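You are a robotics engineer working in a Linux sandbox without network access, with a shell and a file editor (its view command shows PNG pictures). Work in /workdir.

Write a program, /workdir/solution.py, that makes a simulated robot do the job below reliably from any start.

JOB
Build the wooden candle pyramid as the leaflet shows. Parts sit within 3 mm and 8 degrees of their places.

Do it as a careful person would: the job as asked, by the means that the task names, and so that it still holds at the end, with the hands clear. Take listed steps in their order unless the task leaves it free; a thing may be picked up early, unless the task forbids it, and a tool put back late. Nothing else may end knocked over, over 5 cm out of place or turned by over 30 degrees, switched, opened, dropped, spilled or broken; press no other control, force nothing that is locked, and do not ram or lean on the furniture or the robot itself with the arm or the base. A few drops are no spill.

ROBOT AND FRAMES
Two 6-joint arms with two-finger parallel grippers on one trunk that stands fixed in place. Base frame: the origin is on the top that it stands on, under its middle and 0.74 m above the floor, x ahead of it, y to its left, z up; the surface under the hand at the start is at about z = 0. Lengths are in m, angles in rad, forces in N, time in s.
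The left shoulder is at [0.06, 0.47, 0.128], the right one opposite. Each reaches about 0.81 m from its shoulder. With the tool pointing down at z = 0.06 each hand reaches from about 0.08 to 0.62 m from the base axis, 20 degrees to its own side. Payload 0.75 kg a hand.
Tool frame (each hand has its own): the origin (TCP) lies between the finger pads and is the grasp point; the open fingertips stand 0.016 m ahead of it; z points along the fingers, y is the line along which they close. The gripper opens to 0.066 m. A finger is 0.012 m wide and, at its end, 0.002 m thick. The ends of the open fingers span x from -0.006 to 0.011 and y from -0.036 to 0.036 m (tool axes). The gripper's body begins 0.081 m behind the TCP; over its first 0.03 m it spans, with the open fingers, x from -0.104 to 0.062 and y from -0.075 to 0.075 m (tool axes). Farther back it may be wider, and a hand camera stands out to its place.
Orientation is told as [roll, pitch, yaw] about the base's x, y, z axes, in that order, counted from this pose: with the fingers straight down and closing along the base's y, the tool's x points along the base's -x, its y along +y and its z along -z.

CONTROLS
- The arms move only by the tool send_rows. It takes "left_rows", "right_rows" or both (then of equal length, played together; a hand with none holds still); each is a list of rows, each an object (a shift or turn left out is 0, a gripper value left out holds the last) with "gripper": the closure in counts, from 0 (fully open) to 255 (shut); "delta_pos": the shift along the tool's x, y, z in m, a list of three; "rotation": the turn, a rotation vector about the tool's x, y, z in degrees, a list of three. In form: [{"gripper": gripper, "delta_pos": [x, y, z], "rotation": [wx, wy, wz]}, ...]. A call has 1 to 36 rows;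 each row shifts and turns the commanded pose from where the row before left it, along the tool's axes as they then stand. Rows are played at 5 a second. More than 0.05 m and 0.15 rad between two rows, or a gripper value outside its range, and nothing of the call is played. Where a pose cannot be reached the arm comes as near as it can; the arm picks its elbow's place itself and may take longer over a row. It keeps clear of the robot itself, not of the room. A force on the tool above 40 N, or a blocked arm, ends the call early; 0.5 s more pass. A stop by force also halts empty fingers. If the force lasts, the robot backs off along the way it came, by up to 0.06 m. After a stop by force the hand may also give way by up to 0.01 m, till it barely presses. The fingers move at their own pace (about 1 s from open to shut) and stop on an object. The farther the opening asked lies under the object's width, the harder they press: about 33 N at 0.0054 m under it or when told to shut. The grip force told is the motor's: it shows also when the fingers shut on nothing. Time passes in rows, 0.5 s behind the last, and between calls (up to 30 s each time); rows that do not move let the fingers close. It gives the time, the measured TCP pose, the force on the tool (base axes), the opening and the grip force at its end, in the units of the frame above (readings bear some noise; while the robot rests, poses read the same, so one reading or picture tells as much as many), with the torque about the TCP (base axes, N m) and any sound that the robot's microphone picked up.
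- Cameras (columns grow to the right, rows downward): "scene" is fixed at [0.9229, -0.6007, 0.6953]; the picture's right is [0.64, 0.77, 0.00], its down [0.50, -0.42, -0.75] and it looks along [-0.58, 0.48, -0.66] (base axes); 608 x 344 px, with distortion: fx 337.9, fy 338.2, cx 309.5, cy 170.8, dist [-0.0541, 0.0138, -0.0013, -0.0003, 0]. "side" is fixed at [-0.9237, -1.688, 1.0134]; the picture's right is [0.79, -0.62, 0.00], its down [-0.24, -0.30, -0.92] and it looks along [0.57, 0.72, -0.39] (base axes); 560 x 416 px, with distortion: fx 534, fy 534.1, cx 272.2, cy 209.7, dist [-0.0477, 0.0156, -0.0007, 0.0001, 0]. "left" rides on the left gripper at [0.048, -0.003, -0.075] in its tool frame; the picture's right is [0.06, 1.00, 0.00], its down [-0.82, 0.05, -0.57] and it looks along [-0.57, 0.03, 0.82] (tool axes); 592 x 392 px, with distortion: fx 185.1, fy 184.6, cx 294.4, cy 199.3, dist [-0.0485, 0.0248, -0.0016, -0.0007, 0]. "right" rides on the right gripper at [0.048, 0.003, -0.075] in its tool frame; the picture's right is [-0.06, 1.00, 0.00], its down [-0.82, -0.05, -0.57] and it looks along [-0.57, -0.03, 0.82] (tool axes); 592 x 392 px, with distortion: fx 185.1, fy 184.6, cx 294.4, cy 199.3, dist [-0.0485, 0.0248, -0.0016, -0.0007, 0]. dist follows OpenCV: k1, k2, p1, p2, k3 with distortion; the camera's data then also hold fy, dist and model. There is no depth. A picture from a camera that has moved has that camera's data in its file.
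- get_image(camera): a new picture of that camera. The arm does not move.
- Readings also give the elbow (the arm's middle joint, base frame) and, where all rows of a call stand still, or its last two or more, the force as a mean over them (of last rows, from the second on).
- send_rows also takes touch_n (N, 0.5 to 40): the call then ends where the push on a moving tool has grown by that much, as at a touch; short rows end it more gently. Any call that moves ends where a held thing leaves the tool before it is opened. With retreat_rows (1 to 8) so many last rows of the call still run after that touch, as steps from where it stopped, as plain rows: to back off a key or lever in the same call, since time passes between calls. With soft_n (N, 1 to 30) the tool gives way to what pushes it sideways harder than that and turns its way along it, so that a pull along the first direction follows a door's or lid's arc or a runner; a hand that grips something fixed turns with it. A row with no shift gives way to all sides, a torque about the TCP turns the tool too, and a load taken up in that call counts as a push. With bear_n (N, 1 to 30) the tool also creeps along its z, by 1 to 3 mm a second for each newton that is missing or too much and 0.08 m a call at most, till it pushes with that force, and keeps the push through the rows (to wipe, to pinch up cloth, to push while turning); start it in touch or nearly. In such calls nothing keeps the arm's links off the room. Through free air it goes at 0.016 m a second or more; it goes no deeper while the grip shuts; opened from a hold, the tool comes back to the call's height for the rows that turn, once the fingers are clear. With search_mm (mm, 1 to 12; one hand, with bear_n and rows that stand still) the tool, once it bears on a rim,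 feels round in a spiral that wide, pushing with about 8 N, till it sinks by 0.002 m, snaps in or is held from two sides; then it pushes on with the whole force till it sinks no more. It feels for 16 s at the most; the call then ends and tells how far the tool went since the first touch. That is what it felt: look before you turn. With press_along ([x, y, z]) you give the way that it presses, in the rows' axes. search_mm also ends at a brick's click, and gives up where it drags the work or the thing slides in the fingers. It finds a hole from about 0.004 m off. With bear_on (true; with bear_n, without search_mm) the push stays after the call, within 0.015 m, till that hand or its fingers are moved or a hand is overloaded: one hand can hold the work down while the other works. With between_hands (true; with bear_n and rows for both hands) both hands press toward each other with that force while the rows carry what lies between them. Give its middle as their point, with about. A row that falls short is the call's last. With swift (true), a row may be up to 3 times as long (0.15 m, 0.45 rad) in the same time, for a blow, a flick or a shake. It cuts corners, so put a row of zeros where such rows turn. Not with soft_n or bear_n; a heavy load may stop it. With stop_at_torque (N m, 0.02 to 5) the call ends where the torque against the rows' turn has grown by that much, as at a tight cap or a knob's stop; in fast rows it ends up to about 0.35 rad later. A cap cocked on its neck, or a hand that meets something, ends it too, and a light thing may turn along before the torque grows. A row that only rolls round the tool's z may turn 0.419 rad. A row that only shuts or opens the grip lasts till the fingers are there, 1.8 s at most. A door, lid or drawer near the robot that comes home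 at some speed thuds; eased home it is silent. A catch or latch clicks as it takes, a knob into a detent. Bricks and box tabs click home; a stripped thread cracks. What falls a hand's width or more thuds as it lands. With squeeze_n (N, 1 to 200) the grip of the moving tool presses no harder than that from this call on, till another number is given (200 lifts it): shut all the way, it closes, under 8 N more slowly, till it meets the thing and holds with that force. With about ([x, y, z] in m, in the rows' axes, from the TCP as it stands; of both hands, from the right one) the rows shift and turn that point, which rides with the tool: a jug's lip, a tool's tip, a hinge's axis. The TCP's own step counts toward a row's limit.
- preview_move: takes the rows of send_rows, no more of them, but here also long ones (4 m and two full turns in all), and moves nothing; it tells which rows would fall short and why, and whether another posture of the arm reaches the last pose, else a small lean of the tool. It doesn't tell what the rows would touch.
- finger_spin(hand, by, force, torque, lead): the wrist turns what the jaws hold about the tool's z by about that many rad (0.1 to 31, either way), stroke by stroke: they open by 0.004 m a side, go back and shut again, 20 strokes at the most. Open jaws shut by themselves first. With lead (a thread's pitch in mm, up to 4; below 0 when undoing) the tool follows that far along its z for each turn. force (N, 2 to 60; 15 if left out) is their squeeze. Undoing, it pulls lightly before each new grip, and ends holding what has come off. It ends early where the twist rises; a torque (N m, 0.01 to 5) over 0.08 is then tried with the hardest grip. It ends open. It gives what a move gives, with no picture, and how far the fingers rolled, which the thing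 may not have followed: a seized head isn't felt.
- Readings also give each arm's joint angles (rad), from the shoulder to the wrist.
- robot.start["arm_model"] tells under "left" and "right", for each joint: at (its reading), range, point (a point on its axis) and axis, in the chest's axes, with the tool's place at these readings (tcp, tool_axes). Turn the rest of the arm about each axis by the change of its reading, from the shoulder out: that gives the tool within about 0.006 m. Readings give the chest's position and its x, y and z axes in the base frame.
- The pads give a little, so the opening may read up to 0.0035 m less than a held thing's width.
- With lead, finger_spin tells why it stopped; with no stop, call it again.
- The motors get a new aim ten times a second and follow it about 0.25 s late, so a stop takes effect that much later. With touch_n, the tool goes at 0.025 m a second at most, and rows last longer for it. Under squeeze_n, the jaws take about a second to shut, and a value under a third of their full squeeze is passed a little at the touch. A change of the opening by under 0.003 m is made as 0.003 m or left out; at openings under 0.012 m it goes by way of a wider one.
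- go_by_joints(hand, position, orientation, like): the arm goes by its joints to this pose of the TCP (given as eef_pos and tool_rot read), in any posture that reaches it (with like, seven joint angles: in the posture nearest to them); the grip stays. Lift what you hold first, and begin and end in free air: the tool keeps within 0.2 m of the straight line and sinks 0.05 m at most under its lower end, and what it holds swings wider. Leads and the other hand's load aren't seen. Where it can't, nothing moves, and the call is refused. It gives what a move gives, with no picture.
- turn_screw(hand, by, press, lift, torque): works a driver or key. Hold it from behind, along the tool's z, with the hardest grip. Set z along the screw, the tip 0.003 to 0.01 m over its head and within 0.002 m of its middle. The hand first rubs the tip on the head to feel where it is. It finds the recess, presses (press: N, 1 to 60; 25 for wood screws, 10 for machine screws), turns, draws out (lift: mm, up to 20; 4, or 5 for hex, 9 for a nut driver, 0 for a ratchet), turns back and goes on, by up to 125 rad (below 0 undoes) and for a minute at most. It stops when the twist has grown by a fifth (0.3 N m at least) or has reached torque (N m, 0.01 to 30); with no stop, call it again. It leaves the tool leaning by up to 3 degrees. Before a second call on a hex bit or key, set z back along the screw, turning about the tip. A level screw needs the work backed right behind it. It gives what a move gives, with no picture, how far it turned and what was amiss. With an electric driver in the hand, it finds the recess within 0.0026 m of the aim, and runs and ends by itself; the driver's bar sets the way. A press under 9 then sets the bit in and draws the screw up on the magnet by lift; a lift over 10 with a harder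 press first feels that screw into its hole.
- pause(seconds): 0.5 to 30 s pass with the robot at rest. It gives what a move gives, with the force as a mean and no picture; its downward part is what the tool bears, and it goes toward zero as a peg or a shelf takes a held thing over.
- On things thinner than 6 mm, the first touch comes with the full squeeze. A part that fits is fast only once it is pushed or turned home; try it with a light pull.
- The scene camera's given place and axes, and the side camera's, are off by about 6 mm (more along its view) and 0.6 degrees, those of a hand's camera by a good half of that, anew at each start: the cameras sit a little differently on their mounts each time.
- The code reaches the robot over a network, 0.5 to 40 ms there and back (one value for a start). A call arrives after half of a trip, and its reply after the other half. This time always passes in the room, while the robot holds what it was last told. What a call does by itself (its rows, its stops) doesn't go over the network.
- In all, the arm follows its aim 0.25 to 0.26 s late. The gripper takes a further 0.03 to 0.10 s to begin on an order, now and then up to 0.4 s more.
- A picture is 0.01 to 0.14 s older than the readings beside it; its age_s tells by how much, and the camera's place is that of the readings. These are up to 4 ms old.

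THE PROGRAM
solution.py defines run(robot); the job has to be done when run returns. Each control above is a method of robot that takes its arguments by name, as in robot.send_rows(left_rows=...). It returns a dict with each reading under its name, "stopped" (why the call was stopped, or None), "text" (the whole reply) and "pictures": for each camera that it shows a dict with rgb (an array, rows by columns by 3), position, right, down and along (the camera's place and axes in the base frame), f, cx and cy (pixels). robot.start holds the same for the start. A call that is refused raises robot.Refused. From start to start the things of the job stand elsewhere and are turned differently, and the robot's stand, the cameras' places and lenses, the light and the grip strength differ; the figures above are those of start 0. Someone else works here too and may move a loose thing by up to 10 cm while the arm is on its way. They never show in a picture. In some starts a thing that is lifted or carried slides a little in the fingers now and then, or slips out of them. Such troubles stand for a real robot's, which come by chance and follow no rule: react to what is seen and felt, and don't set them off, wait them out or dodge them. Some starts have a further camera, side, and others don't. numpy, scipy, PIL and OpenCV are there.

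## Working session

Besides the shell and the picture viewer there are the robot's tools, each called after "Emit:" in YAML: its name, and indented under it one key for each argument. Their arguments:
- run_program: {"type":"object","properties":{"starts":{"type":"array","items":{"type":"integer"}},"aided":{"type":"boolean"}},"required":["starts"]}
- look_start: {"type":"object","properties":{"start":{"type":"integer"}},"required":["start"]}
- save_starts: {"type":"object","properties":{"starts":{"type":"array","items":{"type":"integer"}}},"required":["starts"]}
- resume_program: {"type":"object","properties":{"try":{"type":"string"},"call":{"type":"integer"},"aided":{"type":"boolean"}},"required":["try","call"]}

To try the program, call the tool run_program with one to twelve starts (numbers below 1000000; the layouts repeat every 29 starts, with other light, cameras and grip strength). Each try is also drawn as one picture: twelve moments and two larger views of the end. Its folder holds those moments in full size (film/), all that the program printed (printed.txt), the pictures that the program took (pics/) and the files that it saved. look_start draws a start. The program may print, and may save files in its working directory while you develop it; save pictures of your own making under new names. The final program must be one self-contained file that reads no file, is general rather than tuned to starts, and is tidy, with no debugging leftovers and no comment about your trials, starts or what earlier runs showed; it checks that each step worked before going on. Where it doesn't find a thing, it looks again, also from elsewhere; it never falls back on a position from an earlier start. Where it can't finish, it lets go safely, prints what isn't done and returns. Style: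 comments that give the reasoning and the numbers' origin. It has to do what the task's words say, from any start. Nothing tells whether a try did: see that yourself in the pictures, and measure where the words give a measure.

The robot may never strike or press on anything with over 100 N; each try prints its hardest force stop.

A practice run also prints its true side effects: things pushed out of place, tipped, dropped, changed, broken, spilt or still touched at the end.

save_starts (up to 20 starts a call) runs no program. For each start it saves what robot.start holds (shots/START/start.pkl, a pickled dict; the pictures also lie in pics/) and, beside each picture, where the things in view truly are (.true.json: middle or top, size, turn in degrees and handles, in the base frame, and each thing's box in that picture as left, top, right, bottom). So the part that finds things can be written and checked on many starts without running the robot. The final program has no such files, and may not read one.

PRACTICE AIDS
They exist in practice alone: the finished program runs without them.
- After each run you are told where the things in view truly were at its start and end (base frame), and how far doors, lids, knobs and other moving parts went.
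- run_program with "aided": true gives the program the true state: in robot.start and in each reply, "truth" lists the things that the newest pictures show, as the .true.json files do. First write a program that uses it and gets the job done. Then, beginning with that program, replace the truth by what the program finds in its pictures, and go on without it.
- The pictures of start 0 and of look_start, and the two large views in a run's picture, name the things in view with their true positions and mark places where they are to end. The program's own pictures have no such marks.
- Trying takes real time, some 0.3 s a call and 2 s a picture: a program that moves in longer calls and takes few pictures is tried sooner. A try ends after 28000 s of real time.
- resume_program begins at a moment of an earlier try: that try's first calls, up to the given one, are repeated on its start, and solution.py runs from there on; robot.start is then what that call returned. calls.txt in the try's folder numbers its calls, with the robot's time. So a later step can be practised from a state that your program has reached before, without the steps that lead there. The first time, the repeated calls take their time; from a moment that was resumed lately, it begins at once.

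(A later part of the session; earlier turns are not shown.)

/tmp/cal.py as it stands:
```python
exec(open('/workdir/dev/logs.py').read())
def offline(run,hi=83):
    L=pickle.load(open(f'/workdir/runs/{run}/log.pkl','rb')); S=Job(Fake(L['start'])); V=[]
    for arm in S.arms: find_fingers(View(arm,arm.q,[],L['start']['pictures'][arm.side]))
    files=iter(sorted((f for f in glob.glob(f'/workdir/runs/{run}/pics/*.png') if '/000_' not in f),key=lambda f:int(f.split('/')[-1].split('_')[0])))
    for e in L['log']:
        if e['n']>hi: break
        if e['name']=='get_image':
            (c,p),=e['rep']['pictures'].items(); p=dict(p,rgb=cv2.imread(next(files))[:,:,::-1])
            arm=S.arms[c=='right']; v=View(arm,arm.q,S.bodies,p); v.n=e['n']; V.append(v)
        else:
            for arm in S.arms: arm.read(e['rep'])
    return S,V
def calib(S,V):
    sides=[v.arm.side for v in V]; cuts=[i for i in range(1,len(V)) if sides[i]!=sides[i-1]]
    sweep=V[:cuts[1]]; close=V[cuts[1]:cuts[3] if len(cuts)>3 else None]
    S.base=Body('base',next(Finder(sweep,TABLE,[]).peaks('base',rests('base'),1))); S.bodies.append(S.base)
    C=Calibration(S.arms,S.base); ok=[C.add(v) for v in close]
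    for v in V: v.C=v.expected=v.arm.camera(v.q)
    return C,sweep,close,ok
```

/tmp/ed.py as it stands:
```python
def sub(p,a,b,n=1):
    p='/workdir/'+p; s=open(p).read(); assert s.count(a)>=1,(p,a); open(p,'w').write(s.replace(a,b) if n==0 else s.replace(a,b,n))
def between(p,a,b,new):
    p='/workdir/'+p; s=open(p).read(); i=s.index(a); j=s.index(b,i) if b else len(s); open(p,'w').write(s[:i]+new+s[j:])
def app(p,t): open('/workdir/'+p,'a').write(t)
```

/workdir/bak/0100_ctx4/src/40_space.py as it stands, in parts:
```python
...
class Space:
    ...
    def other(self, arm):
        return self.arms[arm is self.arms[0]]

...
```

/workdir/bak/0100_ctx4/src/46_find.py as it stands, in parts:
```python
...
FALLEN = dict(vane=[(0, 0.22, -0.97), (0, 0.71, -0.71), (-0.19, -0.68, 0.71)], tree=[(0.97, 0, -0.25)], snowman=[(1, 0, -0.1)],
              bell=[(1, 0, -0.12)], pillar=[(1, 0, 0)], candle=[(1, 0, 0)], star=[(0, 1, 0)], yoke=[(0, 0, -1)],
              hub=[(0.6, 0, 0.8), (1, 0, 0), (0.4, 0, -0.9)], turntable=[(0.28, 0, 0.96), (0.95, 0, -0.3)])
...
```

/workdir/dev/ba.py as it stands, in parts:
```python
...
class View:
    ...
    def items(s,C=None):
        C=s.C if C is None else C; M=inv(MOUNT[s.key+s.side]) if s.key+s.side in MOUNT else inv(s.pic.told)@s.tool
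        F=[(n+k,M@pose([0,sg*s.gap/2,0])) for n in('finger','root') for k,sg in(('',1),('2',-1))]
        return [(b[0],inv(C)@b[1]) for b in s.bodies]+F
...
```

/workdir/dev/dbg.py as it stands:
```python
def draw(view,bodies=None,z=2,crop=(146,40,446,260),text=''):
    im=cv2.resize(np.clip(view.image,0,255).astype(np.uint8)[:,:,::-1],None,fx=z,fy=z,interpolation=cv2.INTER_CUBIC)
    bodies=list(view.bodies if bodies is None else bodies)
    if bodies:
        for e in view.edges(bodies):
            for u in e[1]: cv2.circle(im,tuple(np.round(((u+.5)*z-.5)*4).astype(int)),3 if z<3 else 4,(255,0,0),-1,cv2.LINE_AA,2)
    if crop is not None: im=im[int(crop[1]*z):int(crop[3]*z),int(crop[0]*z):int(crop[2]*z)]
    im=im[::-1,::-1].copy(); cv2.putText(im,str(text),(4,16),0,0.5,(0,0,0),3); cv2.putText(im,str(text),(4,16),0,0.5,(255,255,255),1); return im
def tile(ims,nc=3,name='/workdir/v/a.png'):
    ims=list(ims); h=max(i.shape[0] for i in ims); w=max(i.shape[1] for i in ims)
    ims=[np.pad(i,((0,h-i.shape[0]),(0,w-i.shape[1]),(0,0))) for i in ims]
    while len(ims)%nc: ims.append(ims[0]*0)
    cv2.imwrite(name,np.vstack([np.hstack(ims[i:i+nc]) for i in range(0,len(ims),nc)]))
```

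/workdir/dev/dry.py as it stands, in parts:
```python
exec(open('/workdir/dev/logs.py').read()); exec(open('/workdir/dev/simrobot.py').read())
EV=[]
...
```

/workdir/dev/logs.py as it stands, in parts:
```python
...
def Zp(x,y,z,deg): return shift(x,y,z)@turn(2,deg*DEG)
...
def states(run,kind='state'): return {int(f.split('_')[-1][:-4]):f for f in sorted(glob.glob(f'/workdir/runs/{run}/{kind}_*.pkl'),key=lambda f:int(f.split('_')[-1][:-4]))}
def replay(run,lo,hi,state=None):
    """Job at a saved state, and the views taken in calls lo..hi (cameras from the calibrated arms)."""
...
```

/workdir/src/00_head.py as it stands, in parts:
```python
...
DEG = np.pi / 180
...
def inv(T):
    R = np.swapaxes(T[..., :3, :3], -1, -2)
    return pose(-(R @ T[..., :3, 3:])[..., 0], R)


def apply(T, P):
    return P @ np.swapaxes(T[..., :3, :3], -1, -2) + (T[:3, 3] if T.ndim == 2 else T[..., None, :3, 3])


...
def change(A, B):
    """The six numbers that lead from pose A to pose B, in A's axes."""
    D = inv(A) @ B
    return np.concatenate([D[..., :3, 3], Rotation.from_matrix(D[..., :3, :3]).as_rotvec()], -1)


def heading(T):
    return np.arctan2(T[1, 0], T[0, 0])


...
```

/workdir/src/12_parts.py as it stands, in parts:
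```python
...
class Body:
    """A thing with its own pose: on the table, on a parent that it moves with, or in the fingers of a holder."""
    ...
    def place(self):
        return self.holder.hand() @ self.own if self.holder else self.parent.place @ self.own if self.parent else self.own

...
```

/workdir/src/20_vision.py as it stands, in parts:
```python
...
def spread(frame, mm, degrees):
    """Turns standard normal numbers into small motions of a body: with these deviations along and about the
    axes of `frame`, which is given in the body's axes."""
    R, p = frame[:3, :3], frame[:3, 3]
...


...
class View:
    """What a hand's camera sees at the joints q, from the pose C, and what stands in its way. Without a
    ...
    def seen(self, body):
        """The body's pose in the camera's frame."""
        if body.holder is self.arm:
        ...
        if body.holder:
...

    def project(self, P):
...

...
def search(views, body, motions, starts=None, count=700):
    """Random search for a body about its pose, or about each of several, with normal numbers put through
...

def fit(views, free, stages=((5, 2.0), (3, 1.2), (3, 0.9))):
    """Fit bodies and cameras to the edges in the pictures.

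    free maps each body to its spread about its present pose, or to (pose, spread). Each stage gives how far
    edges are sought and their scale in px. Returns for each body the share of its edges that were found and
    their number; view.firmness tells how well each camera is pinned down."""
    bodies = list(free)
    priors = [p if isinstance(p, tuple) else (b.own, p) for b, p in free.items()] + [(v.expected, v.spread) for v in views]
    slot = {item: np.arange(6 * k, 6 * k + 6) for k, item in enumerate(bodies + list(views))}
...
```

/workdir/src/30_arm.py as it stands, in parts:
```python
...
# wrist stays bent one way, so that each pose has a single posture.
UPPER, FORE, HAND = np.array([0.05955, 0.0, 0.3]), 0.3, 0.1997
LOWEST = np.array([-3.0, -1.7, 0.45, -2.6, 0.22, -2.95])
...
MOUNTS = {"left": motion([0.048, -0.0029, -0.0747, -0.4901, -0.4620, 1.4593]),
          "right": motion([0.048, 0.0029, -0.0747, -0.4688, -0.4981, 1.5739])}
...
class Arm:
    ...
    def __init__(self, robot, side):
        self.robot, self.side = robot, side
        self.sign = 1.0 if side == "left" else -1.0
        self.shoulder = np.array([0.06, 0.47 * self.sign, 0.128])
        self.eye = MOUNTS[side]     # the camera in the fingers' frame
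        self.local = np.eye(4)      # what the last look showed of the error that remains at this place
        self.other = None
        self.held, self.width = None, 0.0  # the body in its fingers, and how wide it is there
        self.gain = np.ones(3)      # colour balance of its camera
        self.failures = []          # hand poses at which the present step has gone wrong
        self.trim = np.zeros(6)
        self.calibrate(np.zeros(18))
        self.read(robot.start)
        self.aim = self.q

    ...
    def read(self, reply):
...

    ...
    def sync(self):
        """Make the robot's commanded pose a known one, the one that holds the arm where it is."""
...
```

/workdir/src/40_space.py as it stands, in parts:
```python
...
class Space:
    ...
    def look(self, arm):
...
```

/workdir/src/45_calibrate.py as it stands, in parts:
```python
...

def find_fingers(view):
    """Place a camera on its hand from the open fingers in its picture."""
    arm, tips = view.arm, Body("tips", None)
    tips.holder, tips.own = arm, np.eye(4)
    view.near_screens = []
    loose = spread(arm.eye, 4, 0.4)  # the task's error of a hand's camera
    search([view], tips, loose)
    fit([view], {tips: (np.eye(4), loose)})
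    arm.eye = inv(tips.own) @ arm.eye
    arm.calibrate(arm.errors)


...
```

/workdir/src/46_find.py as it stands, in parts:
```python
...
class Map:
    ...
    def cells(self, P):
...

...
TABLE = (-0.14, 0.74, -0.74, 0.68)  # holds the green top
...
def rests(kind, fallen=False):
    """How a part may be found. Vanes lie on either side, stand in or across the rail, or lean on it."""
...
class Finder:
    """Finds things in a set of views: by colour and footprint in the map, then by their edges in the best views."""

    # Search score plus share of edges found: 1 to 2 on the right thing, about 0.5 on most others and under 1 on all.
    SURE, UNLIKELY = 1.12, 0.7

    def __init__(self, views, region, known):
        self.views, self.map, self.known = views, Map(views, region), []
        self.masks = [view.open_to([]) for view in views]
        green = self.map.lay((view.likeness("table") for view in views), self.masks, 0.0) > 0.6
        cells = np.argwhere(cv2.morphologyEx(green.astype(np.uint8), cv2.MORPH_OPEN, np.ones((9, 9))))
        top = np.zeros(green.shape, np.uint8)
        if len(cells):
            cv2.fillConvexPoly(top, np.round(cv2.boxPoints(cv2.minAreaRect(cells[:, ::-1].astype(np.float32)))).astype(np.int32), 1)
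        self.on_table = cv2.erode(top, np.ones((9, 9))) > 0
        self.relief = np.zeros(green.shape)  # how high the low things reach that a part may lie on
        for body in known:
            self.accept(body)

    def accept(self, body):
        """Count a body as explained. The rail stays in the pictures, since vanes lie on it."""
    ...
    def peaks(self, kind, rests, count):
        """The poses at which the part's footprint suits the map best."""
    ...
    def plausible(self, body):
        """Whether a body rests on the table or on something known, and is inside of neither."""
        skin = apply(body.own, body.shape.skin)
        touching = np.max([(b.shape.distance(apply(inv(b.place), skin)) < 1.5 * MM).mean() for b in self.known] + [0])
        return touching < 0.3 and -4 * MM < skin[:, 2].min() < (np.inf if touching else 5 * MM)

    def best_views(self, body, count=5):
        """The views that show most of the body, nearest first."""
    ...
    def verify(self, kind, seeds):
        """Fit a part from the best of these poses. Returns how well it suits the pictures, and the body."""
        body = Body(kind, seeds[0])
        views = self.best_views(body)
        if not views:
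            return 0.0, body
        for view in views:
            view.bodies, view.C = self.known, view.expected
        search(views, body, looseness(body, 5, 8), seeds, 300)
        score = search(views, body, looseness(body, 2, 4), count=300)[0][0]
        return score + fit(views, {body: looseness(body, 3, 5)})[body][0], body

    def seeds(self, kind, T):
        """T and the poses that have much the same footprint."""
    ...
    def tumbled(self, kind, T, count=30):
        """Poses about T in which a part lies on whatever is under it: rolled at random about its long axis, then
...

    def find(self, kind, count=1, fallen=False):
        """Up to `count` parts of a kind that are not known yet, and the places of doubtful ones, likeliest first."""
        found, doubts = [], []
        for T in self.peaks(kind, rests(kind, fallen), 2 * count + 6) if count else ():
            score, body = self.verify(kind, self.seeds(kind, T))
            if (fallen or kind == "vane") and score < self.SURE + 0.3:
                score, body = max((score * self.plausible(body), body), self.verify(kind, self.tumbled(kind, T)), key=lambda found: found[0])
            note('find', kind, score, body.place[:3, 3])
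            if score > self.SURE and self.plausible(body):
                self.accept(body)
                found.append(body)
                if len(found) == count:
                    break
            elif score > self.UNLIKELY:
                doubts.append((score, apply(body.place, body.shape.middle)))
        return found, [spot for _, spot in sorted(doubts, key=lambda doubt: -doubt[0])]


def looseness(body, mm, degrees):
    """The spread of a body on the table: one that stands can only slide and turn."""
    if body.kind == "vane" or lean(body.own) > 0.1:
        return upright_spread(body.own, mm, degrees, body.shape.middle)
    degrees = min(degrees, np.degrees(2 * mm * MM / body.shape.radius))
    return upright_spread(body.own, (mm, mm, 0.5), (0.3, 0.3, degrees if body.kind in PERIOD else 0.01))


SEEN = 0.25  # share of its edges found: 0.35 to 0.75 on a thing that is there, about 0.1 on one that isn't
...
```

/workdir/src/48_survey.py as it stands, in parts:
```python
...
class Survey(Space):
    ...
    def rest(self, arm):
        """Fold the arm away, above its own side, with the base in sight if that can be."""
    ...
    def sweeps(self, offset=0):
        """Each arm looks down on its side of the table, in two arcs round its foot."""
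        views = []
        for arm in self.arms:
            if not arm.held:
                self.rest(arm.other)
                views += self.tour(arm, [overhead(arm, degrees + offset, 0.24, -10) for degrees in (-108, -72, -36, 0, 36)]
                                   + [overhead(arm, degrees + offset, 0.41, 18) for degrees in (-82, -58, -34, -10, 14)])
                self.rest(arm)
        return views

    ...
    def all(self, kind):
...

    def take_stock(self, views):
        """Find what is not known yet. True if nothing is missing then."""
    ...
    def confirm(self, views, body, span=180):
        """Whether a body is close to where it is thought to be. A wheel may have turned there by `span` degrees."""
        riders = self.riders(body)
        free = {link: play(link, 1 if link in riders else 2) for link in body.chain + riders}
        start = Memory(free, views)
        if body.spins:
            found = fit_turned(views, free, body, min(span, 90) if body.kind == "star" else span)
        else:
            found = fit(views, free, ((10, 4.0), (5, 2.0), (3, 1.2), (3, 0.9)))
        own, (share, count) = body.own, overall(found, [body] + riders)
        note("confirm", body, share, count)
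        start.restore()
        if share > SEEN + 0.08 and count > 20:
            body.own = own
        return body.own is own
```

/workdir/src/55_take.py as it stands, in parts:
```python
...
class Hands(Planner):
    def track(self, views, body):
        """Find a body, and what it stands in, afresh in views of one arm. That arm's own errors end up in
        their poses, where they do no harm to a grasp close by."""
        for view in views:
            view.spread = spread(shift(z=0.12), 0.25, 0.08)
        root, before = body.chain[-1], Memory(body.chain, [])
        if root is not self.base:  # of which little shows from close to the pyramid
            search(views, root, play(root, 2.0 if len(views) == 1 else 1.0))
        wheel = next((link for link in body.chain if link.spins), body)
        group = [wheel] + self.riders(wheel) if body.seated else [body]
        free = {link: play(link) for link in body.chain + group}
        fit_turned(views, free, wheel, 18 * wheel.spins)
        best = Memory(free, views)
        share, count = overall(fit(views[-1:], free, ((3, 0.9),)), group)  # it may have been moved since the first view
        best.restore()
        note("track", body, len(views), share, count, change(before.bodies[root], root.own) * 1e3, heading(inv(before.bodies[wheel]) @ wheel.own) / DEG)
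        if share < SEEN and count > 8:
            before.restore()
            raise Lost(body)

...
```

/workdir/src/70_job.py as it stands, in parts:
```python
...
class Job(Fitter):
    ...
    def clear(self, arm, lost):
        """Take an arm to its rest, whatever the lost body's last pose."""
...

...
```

View /workdir/v/a.png

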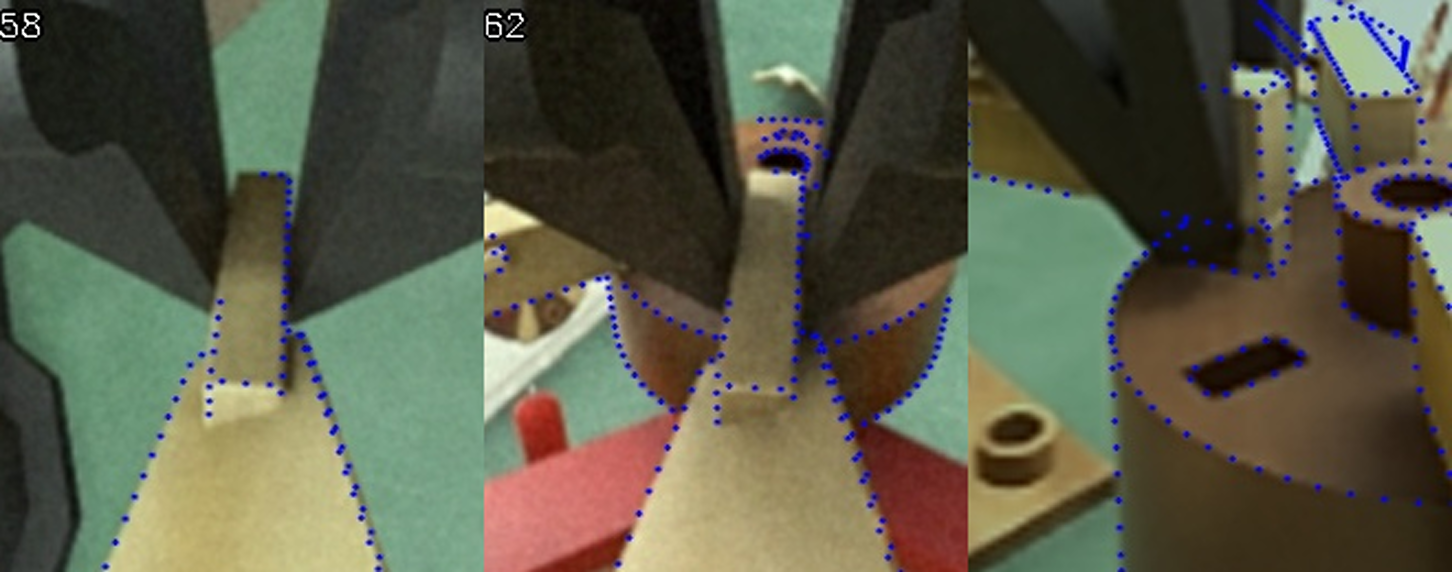

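```bash
cd /workdir; ./show 031_start86 'pick|grip [a-z]+ |meet' 100 0 700 | grep -v sight | head -70 | awk '{printf "%s | ", $0} NR%2==0{print ""}'; cat > /tmp/t12.py <<'E'
exec(open('/workdir/dev/logs.py').read())
for run in sorted(glob.glob('/workdir/runs/03[01]_*')):
    run=run.split('/')[-1]
    if not states(run): continue
    st=pickle.load(open(states(run)[min(states(run))],'rb'))
    print(run,*[np.round(change(MOUNTS[a['side']],a['eye'])*[1e3,1e3,1e3,57,57,57],1) for a in st['arms']])
E
python3 /tmp/t12.py
```

```text
80  pick turntable left 20 [0.0 0.0 135.8] 8.1 | 93  grip turntable 0.726 308 [-0.0 2.4 0.9 -9.1 -4.1 0.4] | 
97  grip turntable 0.736 303 [-0.1 0.3 1.2 8.4 0.3 15.9] | 116  pick bell left 40 [0.0 0.0 28.2] 18.9 | 
134  grip bell 0.356 67.6 [-0.3 2.7 5.4 -24.4 -95.5 -14.9] | 138  grip bell 0.493 65.9 [-2.7 -0.1 -1.5 2.2 163.2 1.6] | 
155  pick tree left 40 [0.0 0.0 17.2] 23.6 | 172  grip tree 0.64 60.2 [-0.9 2.7 0.6 31.5 -9.1 22.1] | 
177  grip tree 0.552 62.8 [0.2 0.2 -0.1 21.4 11.5 45.8] | 194  pick snowman left 40 [0.0 0.0 20.2] 23.2 | 
210  grip snowman 0.449 73.3 [-1.2 2.4 1.1 19.6 -29.7 6.0] | 215  grip snowman 0.502 74.6 [0.2 0.1 -0.1 -7.5 -17.2 5.2] | 
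232  pick pillar left 10 [0.0 0.0 101.3] 15.8 | 249  grip pillar 0.443 99 [-0.5 2.9 0.7 8.6 4.0 -16.8] | 
253  grip pillar 0.461 98.6 [0.4 -0.0 -1.2 -1.5 -1.4 0.1] | 273  pick pillar left 20 [0.0 0.0 101.8] 15.8 | 
288  grip pillar 0.531 108 [1.1 2.7 -3.3 11.1 -22.6 -22.2] | 292  grip pillar 0.57 108 [0.3 0.0 -0.1 -2.2 -0.9 0.7] | 
311  pick pillar left 20 [0.0 0.0 101.8] 15.8 | 325  grip pillar 0.534 109 [-1.0 2.6 2.8 -11.3 9.6 -13.8] | 
329  grip pillar 0.433 109 [0.8 -0.0 -1.5 -1.8 -6.3 0.4] | 347  pick candle left 0 [0.0 0.0 54.5] 13.4 | 
362  grip candle 0.563 40.5 [0.5 2.3 -3.3 -22.4 -4.8 -59.1] | 366  grip candle 0.463 42.9 [-0.9 0.0 0.3 -1.2 21.8 0.2] | 
387  pick candle left 0 [0.0 0.0 54.5] 13.4 | 403  grip candle 0.408 47.3 [2.7 2.3 3.0 10.2 -84.0 43.8] | 
408  grip candle 0.451 44.5 [-1.7 0.4 -1.8 -5.0 80.6 -0.2] | 430  pick candle left 20 [0.0 0.0 55.8] 13.4 | 
446  grip candle 0.676 64.1 [0.4 2.5 -1.6 6.6 -16.5 27.7] | 450  grip candle 0.587 65.6 [0.4 0.0 -0.3 -0.2 -4.6 0.1] | 
470  pick yoke right 40 [-15.0 26.0 10.0] 21.8 | 489  grip yoke 0.758 116 [0.1 0.2 -0.9 5.6 0.5 2.9] | 
494  grip yoke 0.746 116 [0.3 0.0 0.1 0.3 -0.1 1.3] | 538  pick hub right 40 [-0.0 0.0 26.7] 62 | 
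555  grip hub 0.802 171 [0.0 0.1 0.1 0.9 2.4 0.3] | 559  grip hub 0.788 172 [0.1 0.0 0.0 -2.0 1.1 -0.8] | 
579  pick vane right 30 [9.0 0.0 11.7] 7.7 | 596  grip vane 0.58 85.6 [-0.1 0.0 1.2 4.8 -17.8 9.8] | 
600  grip vane 0.681 86.6 [0.4 0.1 -0.0 0.8 -2.4 -0.3] | 620  pick vane right 40 [9.0 0.0 11.8] 7.7 | 
637  grip vane 0.631 58.6 [-0.8 0.2 -1.2 8.1 26.0 -1.4] | 641  grip vane 0.716 59.4 [0.2 0.1 -0.3 5.3 -6.7 0.8] | 
665  pick vane right 110 [76.8 -2.5 6.8] 2.6 | 681  grip vane 0.634 135 [-0.6 0.4 -0.6 7.4 16.9 2.9] | 
682  meet [0.198 -0.037 0.245] 20 | 683  grip vane 0.646 135 [0.1 -0.1 0.0 3.3 -4.0 4.1] | 
700  grip vane 0.577 77.8 [-1.8 3.0 3.4 -50.8 -13.9 24.7] | 030_start68 [ 3.4  3.2 -0.3  0.1  0.2 -0.2] [-3.2  1.9 -6.1 -0.1 -0.   0.1]
030_start71 [ 2.2 -1.2 -1.9 -0.   0.   0.1] [ 0.4  0.5  2.  -0.3 -0.3  0.4]
030_start72 [-3.9 -0.9  0.  -0.3  0.2  0.3] [ 0.6  1.3 -1.1  0.1 -0.4 -0.1]
030_start73 [-4.2 -0.3  1.3 -0.5  0.   0.1] [ 1.  -1.   3.6 -0.1 -0.1  0.6]
030_start74 [ 0.3  3.6  6.4 -0.7 -0.1  0. ] [ 3.5 -1.2  1.6  0.  -0.   0.3]
030_start75 [-4.3 -0.4  3.7 -0.1  0.  -0.4] [ 2.9  3.1 -0.9 -0.4 -0.   0.6]
030_start76 [-1.4  0.9  2.  -0.1 -0.1 -0. ] [ 1.5 -4.4 -2.  -0.2 -0.1  0.2]
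030_start77 [-1.   1.1  3.2 -0.1  0.5 -0.3] [-0.5 -0.1  1.3 -0.  -0.3  0.1]
030_start78 [ 0.3  0.9  3.7 -0.1  0.4  0. ] [-0.7 -2.  -4.3 -0.1  0.1 -0.1]
031_start79 [-1.9  3.3 -1.1 -0.4 -0.1  0. ] [ 0.2  0.6 -4.1  0.1 -0.1 -0.2]
031_start80 [ 0.5  1.7  3.3 -0.2  0.2 -0.3] [ 1.6 -0.4  1.4 -0.5 -0.1  0.1]
031_start81 [ 5.9  2.6  2.8 -0.1  0.1  0.2] [-0.8 -0.6 -0.2 -0.2 -0.  -0.1]
031_start82 [-2.2  1.6 -5.2 -0.3 -0.1 -0.1] [ 1.   0.2 -3.4  0.  -0.2  0.2]
031_start83 [ 3.6  0.1  5.6 -0.5 -0.1  0.2] [-0.4  1.8  1.4 -0.3 -0.2 -0. ]
031_start84 [-2.1 -2.4  2.3 -0.2  0.1 -0.2] [ 1.5  3.5  8.8 -0.1 -0.3  0.1]
031_start85 [-0.4 -4.8  8.8 -0.1  0.2  0.2] [ 3.5 -0.9  1.2  0.  -0.4 -0.1]
031_start86 [ 2.4 -1.8 -0.1 -0.4 -0.6  0.9] [ 1.4  0.4  5.   0.  -0.3  0.1]
031_start97 [-1.8  1.1  8.8 -0.4  0.1  0.2] [-0.4 -4.   3.6 -0.2 -0.1  0.2]
031_start99 [-0.4  0.7  4.9 -0.3  0.4  0.3] [ 0.4 -2.7 -2.2 -0.  -0.2  0.3]
```

```bash
cd /workdir; cat > /tmp/t13.py <<'E'
exec(open('/tmp/cal.py').read())
def note(*a): pass
run='031_start86'
S,V=offline(run,36); arm=S.arms[0]
L=pickle.load(open(f'/workdir/runs/{run}/log.pkl','rb')); st=pickle.load(open(states(run)[min(states(run))],'rb'))
def one(v):
    arm.eye=MOUNTS['left']; tips=Body('tips',None); tips.holder,tips.own=arm,np.eye(4); v.near_screens=[]
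    loose=spread(arm.eye,4,.4); sc=search([v],tips,loose)[0][0]; r=fit([v],{tips:(np.eye(4),loose)})[tips]
    return np.round(change(MOUNTS['left'],inv(tips.own)@arm.eye)*[1e3,1e3,1e3,57,57,57],1),round(sc,2),np.round(r,2)
v0=View(arm,arm.q,[],L['start']['pictures']['left'])
for k in range(4): print('start',*one(v0))
for v in [v for v in V if v.arm is arm][:8]: print(v.n,*one(v))
arm.eye=st['arms'][0]['eye']; tips=Body('tips',np.eye(4)); tips.holder=arm; v0.near_screens=[]; v1=[v for v in V if v.arm is arm][2]; v1.near_screens=[]
tile([draw(v,[tips],1.6,(60,150,530,392),'') for v in (v0,v1)],2)
E
python3 /tmp/t13.py
```

```text
start [ 3.3 -2.   1.4 -0.3 -0.8  1. ] 0.59 [  0.32 231.88]
start [-2.3 -0.5 -5.  -0.4  0.3 -0.1] 0.71 [  0.29 240.11]
start [ 2.7 -1.2  0.4 -0.1 -0.6  0.7] 0.63 [  0.27 235.79]
start [-0.9  0.4 -7.9 -0.4  0.   0.2] 0.78 [  0.36 239.22]
6 [ 0.1  0.2 -6.4 -0.2 -0.3  0.2] 0.72 [  0.26 239.41]
8 [-0.8  0.3 -7.6 -0.3 -0.1  0.1] 0.66 [  0.32 239.25]
10 [ 2.4 -2.4  1.3 -0.3 -0.4  0.7] 0.69 [  0.28 232.89]
12 [-1.   0.4 -7.9 -0.4  0.   0.2] 0.85 [  0.35 239.22]
14 [-0.8  0.4 -7.8 -0.3 -0.1  0.1] 0.83 [  0.32 239.25]
16 [-0.8  0.3 -8.1 -0.4 -0.1  0.1] 0.78 [  0.35 239.21]
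18 [-0.4  0.2 -6.  -0.1 -0.2  0.2] 0.74 [  0.22 240.01]
20 [-0.4  0.2 -6.6 -0.2 -0.2  0.2] 0.8 [  0.25 239.4 ]
```

View /workdir/v/a.png

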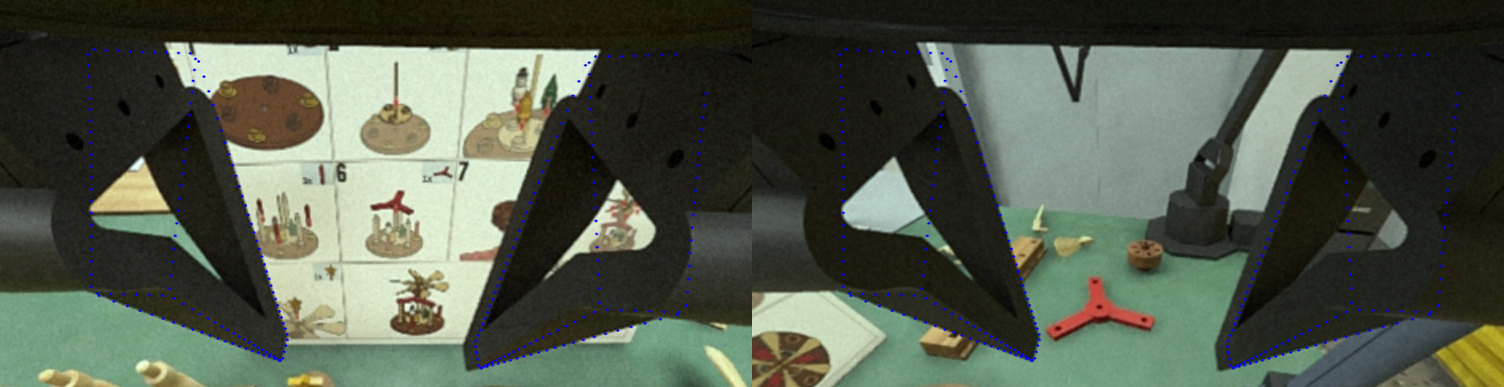

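```bash
cd /workdir; cat > /tmp/t14.py <<'E'
exec(open('/tmp/cal.py').read())
def note(*a): pass
def ff(vs,n=6):
    arm=vs[0].arm; arm.eye=MOUNTS[arm.side]; tips=Body('tips',None); tips.holder,tips.own=arm,np.eye(4)
    for v in vs: v.near_screens=[]
    loose=spread(arm.eye,4,.4); search(vs,tips,loose,[tips.own]*n); r=fit(vs,{tips:(np.eye(4),loose)},((8,3.0),(5,2.0),(3,1.2),(3,0.9)))[tips]
    return inv(tips.own)@arm.eye,r[0]
for run in sys.argv[1:]:
    S,V=offline(run,45); L=pickle.load(open(f'/workdir/runs/{run}/log.pkl','rb')); st=pickle.load(open(states(run)[min(states(run))],'rb')); out=[]
    for k,arm in enumerate(S.arms):
        v0=View(arm,arm.q,[],L['start']['pictures'][arm.side]); mine=[v for v in V if v.arm is arm]
        ref,sh=ff(mine[:8:2]); tip=lambda e:apply(ref@inv(e),np.array([.0035,0,.0175]))*1e3-[3.5,0,17.5]
        out.append('%.2f old %s new %s %s'%(sh,*[np.round(tip(e),1) for e in (st['arms'][k]['eye'],ff([v0])[0],ff(mine[1:8:2])[0])]))
    print(run[-2:],*out,flush=True)
E
time (python3 /tmp/t14.py 031_start{79,80,81,82,83} > /tmp/o1 & python3 /tmp/t14.py 031_start{84,85,86,97,99} >/tmp/o2; wait); cat /tmp/o1 /tmp/o2
```

```text
79 0.35 old [ 0.   0.  -0.3] new [-0. -0. -0.] [ 0.   0.  -0.1] 0.35 old [ 0.3 -0.1 -0.9] new [ 0.1 -0.  -0.5] [-0.  -0.   0.1]
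80 0.32 old [-0.1  0.   0.3] new [-0.2  0.   0.6] [-0.1  0.   0.6] 0.34 old [-0.1  0.   0.2] new [-0.1 -0.  -0.1] [-0.1 -0.   0.2]
81 0.32 old [ 0.  -0.1 -0.5] new [-0.  -0.  -0.2] [-0.1 -0.   0.6] 0.35 old [ 0.1  0.  -0.7] new [-0.  -0.  -0.2] [ 0.   0.  -0.2]
82 0.35 old [-0.  -0.2 -0.1] new [-0.1 -0.2 -0.1] [ 0. -0.  0.] 0.36 old [ 0.2 -0.1 -1.1] new [-0.1  0.   0.1] [-0.  -0.   0.1]
83 0.38 old [ 0.  -0.  -0.1] new [ 0.   0.  -0.3] [ 0.  -0.  -0.1] 0.38 old [-0.   0.  -0.1] new [-0.   0.  -0.1] [-0.   0.   0.1]
84 0.35 old [-0.  -0.   0.1] new [-0.1  0.   0.3] [-0.   0.   0.2] 0.41 old [ 0.   0.  -0.3] new [-0. -0. -0.] [-0.  -0.   0.1]
85 0.43 old [-0.  -0.   0.2] new [0.  0.  0.2] [-0.  0.  0.] 0.35 old [ 0.2 -0.  -1. ] new [-0.   0.1 -0. ] [-0.   0.   0.1]
86 0.38 old [ 2.6 -2.7 -8. ] new [-0.  -0.  -0.1] [ 0.1  0.  -0.2] 0.40 old [ 0.  -0.1 -0.8] new [-0.   0.  -0.1] [0.  0.1 0. ]
97 0.41 old [-0.1  0.   0.2] new [-0.1  0.   0.1] [-0.   0.   0.1] 0.37 old [ 0.1  0.1 -0.6] new [ 0.   0.  -0.2] [ 0.1  0.  -0.2]
99 0.39 old [-0.2  0.   0.7] new [-0.  -0.  -0.4] [ 0.  -0.  -0.5] 0.32 old [ 0.1  0.1 -0.3] new [-0.1  0.   0.4] [-0.1 -0.1  0.4]
real	0m17.144s
user	0m32.761s
sys	0m0.354s
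```

```bash
cd /workdir; ./show 031_start85 'pick|meet|TROUBLE|turn|SEATED|confirm|found|closer|insert|down!' 150 640 1200; python3 - <<'E'
exec(open('/workdir/dev/logs.py').read())
S,V=replay('031_start85',0,0)
for b in S.bodies:
    if b.kind in('vane','rail','leaflet','base'): print(b.kind,apply(b.place,b.shape.middle),b.place[2,:3], round(heading(b.place)/DEG))
E
./show 031_start85 'find vane' 100 0 82
```

```text
651  meet [0.176 0.006 0.203] 50
670  insert vane left 1.68 [-1.2 0.6 0.9 0.6 1.0 -0.7]
691  SEATED vane [0.5 0.2 0.2 6.1 39.2 -4.2]
691  turn hub 90 right 1.94
712  pick vane right 90 [18.5 -2.6 7.0] 14
730  insert vane right 2.13 [1.5 0.4 1.7 -1.5 1.7 0.5]
764  SEATED vane [0.4 0.3 0.2 0.4 41.3 8.1]
764  pick vane right 117 [61.9 -6.8 4.4] 2.6
784  meet [0.199 0.060 0.273] 30
803  insert vane left 0.963 [-1.1 0.5 0.9 -0.1 1.3 0.3]
824  SEATED vane [0.0 -0.2 0.5 -13.5 42.1 -2.4]
824  pick vane right 117 [66.1 -6.8 4.4] 2.6
843  meet [0.176 -0.017 0.166] 40
864  insert vane left 1.34 [-1.3 0.6 0.8 0.6 1.4 -1.1]
885  SEATED vane [0.2 0.4 0.7 11.6 18.1 -35.4]
885  pick vane left 114 [76.0 -3.0 6.4] 2.6
903  meet [0.223 0.076 0.322] 20
922  insert vane right 1.06 [0.8 0.2 1.2 0.2 1.5 -1.1]
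956  SEATED vane [0.6 -0.7 0.2 -17.2 33.7 -6.3]
956  pick vane left 48.2 [62.8 6.7 12.6] 2.6
960  TROUBLE the vane is not where it was
973  confirm vane 0.285 152
973  confirm vane 0.00588 5.23
981  closer vane [0.711 0.164 -0.008] 4
990  closer vane [0.719 0.410 0.013] 4
1032  closer vane [0.742 0.121 0.017] 0
1082  closer vane [0.748 0.238 0.010] 4
1082  TROUBLE the vane is not to be found
1095  confirm vane 0.309 175
1095  confirm vane 0.178 16
1103  closer vane [0.750 0.257 0.008] 4
1112  closer vane [0.744 0.262 0.015] 4
1160  closer vane [0.702 0.162 -0.000] 4
1160  found vane 2 [0.734 0.328 0.003] [0.1 -1.0 0.1]
1160  pick vane left 114 [60.0 -6.1 4.8] 2.6
1162  TROUBLE the vane is not where it was
1175  confirm vane 0.238 218
1175  confirm vane 0.245 24.3
1183  closer vane [0.706 0.149 -0.005] 4
1183  found vane 0 [0.714 0.135 0.006] [0.1 -1.0 0.2]
1183  pick vane left 90.7 [85.5 -6.3 4.4] 2.6
1189  TROUBLE the vane is not where it was
base [ 0.33 -0.08  0.02] [0. 0. 1.] 118
leaflet [ 0.62 -0.    0.13] [0. 0. 1.] 0
rail [ 0.41 -0.37  0.01] [ 0.01 -0.    1.  ] 0
vane [ 0.33 -0.57  0.01] [ 0.17 -0.98  0.08] -8
vane [ 0.45 -0.53  0.01] [ 0.15 -0.99  0.09] 179
vane [ 0.62 -0.3   0.01] [ 0.17 -0.98  0.12] 2
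vane [ 0.19 -0.27  0.01] [ 0.16 -0.98  0.08] 42
vane [ 0.1  -0.06  0.01] [ 0.16 -0.98  0.09] 115
vane [0.73 0.21 0.01] [-0.17  0.03  0.99] 80
80  find vane 1.86 [0.289 -0.566 0.004]
80  find vane 1.62 [0.491 -0.526 0.006]
80  find vane 1.72 [0.584 -0.305 0.005]
80  find vane 1.8 [0.165 -0.296 0.006]
80  find vane 1.71 [0.113 -0.100 0.005]
80  find vane 0.539 [-0.027 0.052 0.022]
80  find vane 0.551 [0.027 -0.016 0.003]
80  find vane 0.635 [0.030 0.026 0.031]
80  find vane 0.677 [0.569 -0.676 0.013]
80  find vane 1.21 [0.722 0.174 0.014]
```

```bash
cd /workdir; cat > /tmp/t15.py <<'E'
import glob,re,numpy as np,collections
D=collections.defaultdict(list)
for f in glob.glob('/workdir/runs/03[01]_*/notes.txt'):
    for l in open(f):
        w=l.split()
        if len(w)>4 and w[2]=='find' and int(w[0])<90: D[w[3]].append(float(w[4]))
for k,v in D.items():
    v=np.sort(v); print(k,'below',v[v<1.12][-6:],'above',v[v>=1.12][:10],len(v))
exec(open('/workdir/dev/logs.py').read())
S,V=replay('031_start85',0,82); F=Finder(V,TABLE,[]); ims=[]
b=S.all('vane')[-1]; c=Body('vane',Zp(.438,-.358,.01,0))
for body,dr in ((b,[b]),(c,[])):
  for v in F.best_views(body,4):
    u=np.clip(v.project(apply(v.seen(body),body.shape.middle)),60,v.size-60); ims.append(draw(v,dr,3,(u[0]-60,u[1]-45,u[0]+60,u[1]+45),v.n))
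tile(ims,4)
E
python3 /tmp/t15.py
```

```text
leaflet below [] above [1.78 1.82 1.86 1.88 1.89 1.9  1.91 1.92 1.93 1.95] 20
rack below [] above [1.21 1.3  1.32 1.37 1.4  1.4  1.41 1.42 1.43 1.43] 20
rail below [] above [1.49 1.61 1.67 1.68 1.69 1.7  1.72 1.73 1.73 1.75] 20
holder below [] above [1.37 1.38 1.39 1.4  1.4  1.41 1.43 1.44 1.48 1.48] 20
turntable below [] above [1.6  1.64 1.64 1.64 1.67 1.68 1.69 1.7  1.71 1.72] 20
yoke below [] above [1.8  1.81 1.83 1.83 1.86 1.86 1.87 1.88 1.88 1.9 ] 20
hub below [] above [1.36 1.47 1.5  1.51 1.51 1.52 1.53 1.55 1.55 1.57] 20
tree below [] above [1.21 1.26 1.38 1.4  1.43 1.49 1.49 1.5  1.5  1.53] 20
bell below [] above [1.23 1.24 1.38 1.42 1.44 1.46 1.5  1.51 1.52 1.54] 20
vane below [0.551 0.599 0.635 0.639 0.677 0.727] above [1.21 1.21 1.39 1.46 1.51 1.52 1.52 1.53 1.58 1.59] 128
snowman below [0.472 0.483 0.484 0.507 0.534 1.02 ] above [1.29 1.34 1.35 1.37 1.37 1.38 1.38 1.41 1.42 1.43] 27
```

View /workdir/v/a.png

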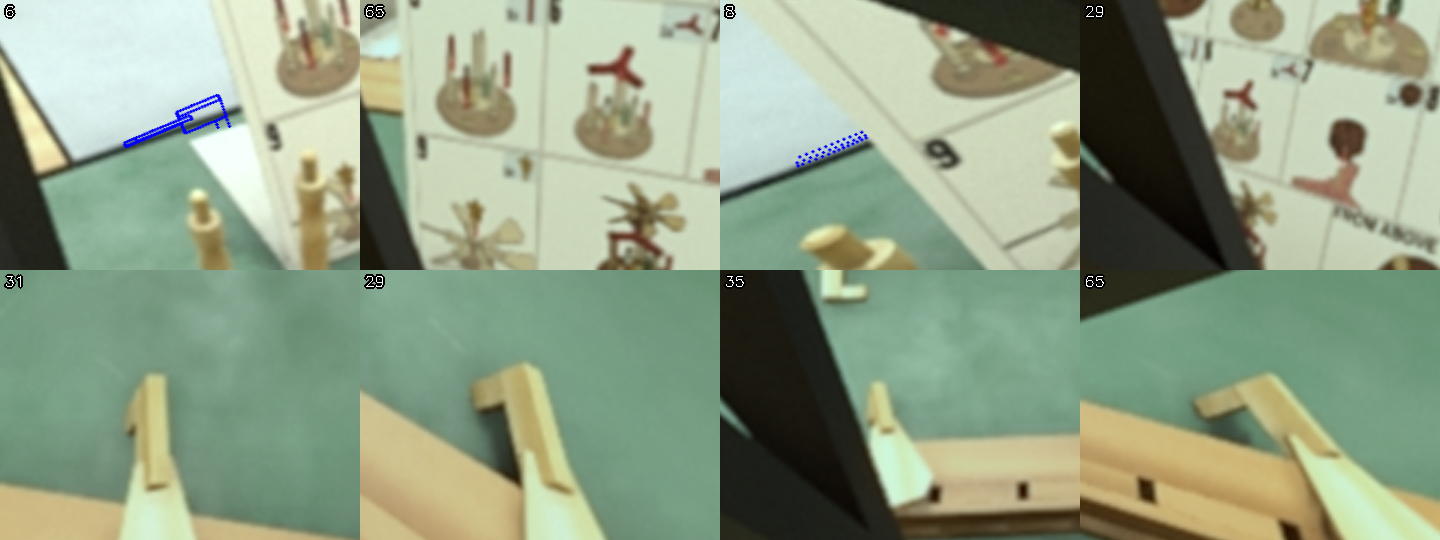

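```bash
cd /workdir; cat > /tmp/e4.py <<'E'
exec(open('/tmp/ed.py').read())
between('src/46_find.py','''    def find(self, kind, count=1, fallen=False):''','''def looseness''','''    def find(self, kind, count=1, fallen=False):
        """Up to `count` parts of a kind that are not known yet, and the places of doubtful ones, likeliest first."""
        found, others = [], []
        for T in self.peaks(kind, rests(kind, fallen), 2 * count + 8) if count else ():
            score, body = self.verify(kind, self.seeds(kind, T))
            if (fallen or kind == "vane") and score < self.SURE:
                score, body = max((score, body), self.verify(kind, self.tumbled(kind, T)), key=lambda found: found[0])
            note('find', kind, score, body.place[:3, 3])
            if score < self.SURE:
                others.append((score, body))
                continue
            self.accept(body)
            found.append(body)
            if len(found) == count:
                return found, []
        doubts = []
        for score, body in sorted(others, key=lambda other: -other[0]):
            if score > self.LIKELY and len(found) < count and self.plausible(body):
                self.accept(body)
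                found.append(body)
            elif score > self.UNLIKELY:
                doubts.append(apply(body.place, body.shape.middle))
        return found, doubts


''')
sub('src/46_find.py','''    # Search score plus share of edges found: 1 to 2 on the right thing, about 0.5 on most others and under 1 on all.
    SURE, UNLIKELY = 1.12, 0.7
''','''    # Search score plus share of edges found: 1 to 2 on the right thing, about 0.5 on others, at worst 1.2.
    SURE, LIKELY, UNLIKELY = 1.35, 1.12, 0.7
''')
sub('src/46_find.py','''        return score + fit(views, {body: looseness(body, 3, 5)})[body][0], body
''','''        return (score + fit(views, {body: looseness(body, 3, 5)})[body][0]) * self.plausible(body), body
''')
sub('src/46_find.py','''        """Whether a body rests on the table or on something known, and is inside of neither."""
        skin = apply(body.own, body.shape.skin)
''','''        """Whether a body rests on the table or on something known, and is inside of neither."""
        skin = apply(body.own, body.shape.skin)
        if body.kind in FALLEN and self.on_table[self.map.cells(skin)].mean() < 0.8:  # the table's rim looks like a lying part
            return False
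''')
sub('src/45_calibrate.py','''def find_fingers(view):
    """Place a camera on its hand from the open fingers in its picture."""
    arm, tips = view.arm, Body("tips", None)
    tips.holder, tips.own = arm, np.eye(4)
    view.near_screens = []
    loose = spread(arm.eye, 4, 0.4)  # the task's error of a hand's camera
    search([view], tips, loose)
    fit([view], {tips: (np.eye(4), loose)})
''','''def find_fingers(views):
    """Place a camera on its hand from the open fingers in its pictures."""
    arm, tips = views[0].arm, Body("tips", np.eye(4))
    tips.holder = arm
    for view in views:
        view.near_screens = []
    loose = spread(arm.eye, 4, 0.4)  # the task's error of a hand's camera
    search(views, tips, loose, [tips.own] * 12)  # a single search may settle on one finger alone
    fit(views, {tips: (np.eye(4), loose)}, WIDE_FIT)
''')
sub('src/48_survey.py','''        for arm in self.arms:
            find_fingers(View(arm, arm.q, [], self.robot.start["pictures"][arm.side]))
            arm.sync()
        for arm in self.arms:
            self.rest(arm)
''','''        first = [View(arm, arm.q, [], self.robot.start["pictures"][arm.side]) for arm in self.arms]
        for arm in self.arms:
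            arm.sync()
        for arm, view in zip(self.arms, first):
            self.rest(arm)
            find_fingers([view, self.look(arm)])
''')
sub('src/48_survey.py','found = fit(views, free, ((10, 4.0), (5, 2.0), (3, 1.2), (3, 0.9)))','found = fit(views, free, WIDE_FIT)')
sub('src/20_vision.py','''def fit(views, free, stages=((5, 2.0), (3, 1.2), (3, 0.9))):''','''WIDE_FIT = (10, 4.0), (5, 2.0), (3, 1.2), (3, 0.9)


def fit(views, free, stages=WIDE_FIT[1:]):''')
sub('src/55_take.py','fit(views[-1:], free, ((3, 0.9),))','fit(views[-1:], free, WIDE_FIT[-1:])')
sub('dev/logs.py',"find_fingers(View(arm,arm.q,[],L['start']['pictures'][arm.side]))","find_fingers([View(arm,arm.q,[],L['start']['pictures'][arm.side])])")
E
python3 /tmp/e4.py; sed -i "s/find_fingers(View(arm,arm.q,\[\],L\['start'\]\['pictures'\]\[arm.side\]))/find_fingers([View(arm,arm.q,[],L['start']['pictures'][arm.side])])/" /tmp/cal.py
cat > /tmp/t4.py <<'E'
exec(open('/workdir/dev/logs.py').read())
log=[]
def note(*a):
    if a[0]=='find': log.append('%s%.2f'%(a[1][0],a[2]))
    if a[0]=='closer': log.append('CLOSER%s'%a[2])
for run in sys.argv[1:]:
    n=min(states(run)); S,V=replay(run,0,min(n,84),n); old=list(S.bodies); S.bodies[:]=[S.base]; log.clear(); t=time.time(); S.rest=lambda a:None; S.around=lambda *a:[]
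    ok=S.take_stock(V)
    err=[min((np.linalg.norm(apply(b.place,b.shape.corners)-apply(o.place,b.shape.corners),axis=1).max() for o in old if o.kind==b.kind),default=9)*1e3 for b in S.all('vane')]
    F=Finder(V,TABLE,[]); xs=F.map.x[F.on_table]; ys=F.map.y[F.on_table]
    print(run[-2:],ok,'%ds'%(time.time()-t),' '.join(l for l in log if l[0] in'vC' and l!='v0.00'),len(log),np.round(err).astype(int),'top %.2f %.2f %.2f %.2f'%(xs.min(),xs.max(),ys.min(),ys.max()),flush=True)
E
(python3 /tmp/t4.py 031_start{85,79,80,81,82} > /tmp/o1 & python3 /tmp/t4.py 031_start{83,84,86,97,99} >/tmp/o2; wait); cat /tmp/o1 /tmp/o2
```

```text
85 True 47s v1.85 v1.61 v1.72 v1.79 v1.72 v0.58 v1.12 v1.18 v1.65 27 [  0   0   1   0   0 208] top -0.05 0.74 -0.68 0.54
79 True 27s v1.73 v1.62 v1.76 v1.78 v1.85 v1.80 16 [0 0 0 0 0 0] top -0.10 0.69 -0.59 0.64
80 True 28s v1.91 v1.75 v1.83 v1.80 v1.82 v1.93 16 [0 0 0 0 0 0] top -0.05 0.74 -0.53 0.68
81 True 30s v1.85 v1.66 v1.54 v1.67 v1.71 v1.65 25 [0 0 0 0 0 0] top -0.04 0.74 -0.58 0.64
82 True 30s v1.91 v1.65 v1.81 v1.61 v1.81 v1.75 25 [0 0 1 1 0 0] top -0.04 0.74 -0.53 0.68
83 True 27s v1.71 v1.84 v1.85 v1.62 v1.77 v1.96 16 [0 0 0 0 0 0] top -0.05 0.74 -0.58 0.64
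84 True 28s v1.91 v1.90 v1.48 v1.72 v1.65 v1.89 16 [0 0 0 1 1 0] top -0.06 0.74 -0.58 0.64
86 True 27s v1.41 v1.78 v1.65 v1.75 v1.75 v1.82 16 [2 0 1 0 0 0] top -0.11 0.69 -0.53 0.68
97 True 29s v1.85 v1.91 v1.73 v1.67 v1.69 v1.78 28 [0 0 0 0 0 0] top -0.05 0.74 -0.58 0.64
99 True 28s v1.89 v1.82 v1.81 v1.96 v1.80 v1.97 17 [1 0 2 0 0 0] top -0.06 0.74 -0.68 0.55
```

```bash
cd /workdir; cat > /tmp/e5.py <<'E'
exec(open('/tmp/ed.py').read())
sub('src/46_find.py','''        """Whether a body rests on the table or on something known, and is inside of neither."""
        skin = apply(body.own, body.shape.skin)
        if body.kind in FALLEN and self.on_table[self.map.cells(skin)].mean() < 0.8:  # the table's rim looks like a lying part
            return False
''','''        """Whether a body rests on the table or on something known, and is inside of neither. A part also has to be
        within an arm's reach and off the table's rim, which looks much like a thing that lies."""
        skin = apply(body.own, body.shape.skin)
        far = np.linalg.norm(np.abs(skin[:, :2].mean(0)) - SHOULDER[:2])
        if body.kind in FALLEN and (far > 0.67 or self.on_table[self.map.cells(skin)].mean() < 0.8):
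            return False
''')
sub('src/46_find.py','self.on_table = cv2.erode(top, np.ones((9, 9))) > 0','self.on_table = cv2.erode(top, np.ones((15, 15))) > 0')
sub('src/30_arm.py','self.shoulder = np.array([0.06, 0.47 * self.sign, 0.128])','self.shoulder = SHOULDER * [1, self.sign, 1]')
sub('src/30_arm.py','UPPER, FORE, HAND = np.array([0.05955, 0.0, 0.3]), 0.3, 0.1997','SHOULDER, UPPER, FORE, HAND = np.array([0.06, 0.47, 0.128]), np.array([0.05955, 0.0, 0.3]), 0.3, 0.1997')
E
python3 /tmp/e5.py; python3 /tmp/t4.py 031_start85; cat > /tmp/t16.py <<'E'
import glob,re
for f in sorted(glob.glob('/workdir/runs/0[23][019]_*/notes.txt')):
    cur=None
    for l in open(f):
        w=l.split()
        if len(w)<3: continue
        if w[2]=='insert': cur=[w[3],w[0],[]]
        elif cur and w[2]=='sight':
            m=re.search(r'offset \[(.*?)\]',l); cur[2].append(float(m.group(1).split()[2]))
        elif cur and w[2] in('SEATED','TROUBLE'):
            if len(cur[2])>(6 if cur[0]=='yoke' else 4) and cur[0] in('vane','star','hub','yoke'): print(f.split('/')[-2][-6:],*cur[:2],cur[2])
            cur=None
E
python3 /tmp/t16.py
```

```text
85 True 42s v1.85 v1.61 v1.72 v1.79 v1.72 v0.58 v0.88 v1.70 25 [  0   0   1   0   0 208] top -0.04 0.74 -0.67 0.53Traceback (most recent call last):
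  File "/tmp/t16.py", line 9, in <module>
    m=re.search(r'offset \[(.*?)\]',l); cur[2].append(float(m.group(1).split()[2]))
                                                            ^^^^^^^
AttributeError: 'NoneType' object has no attribute 'group'
```

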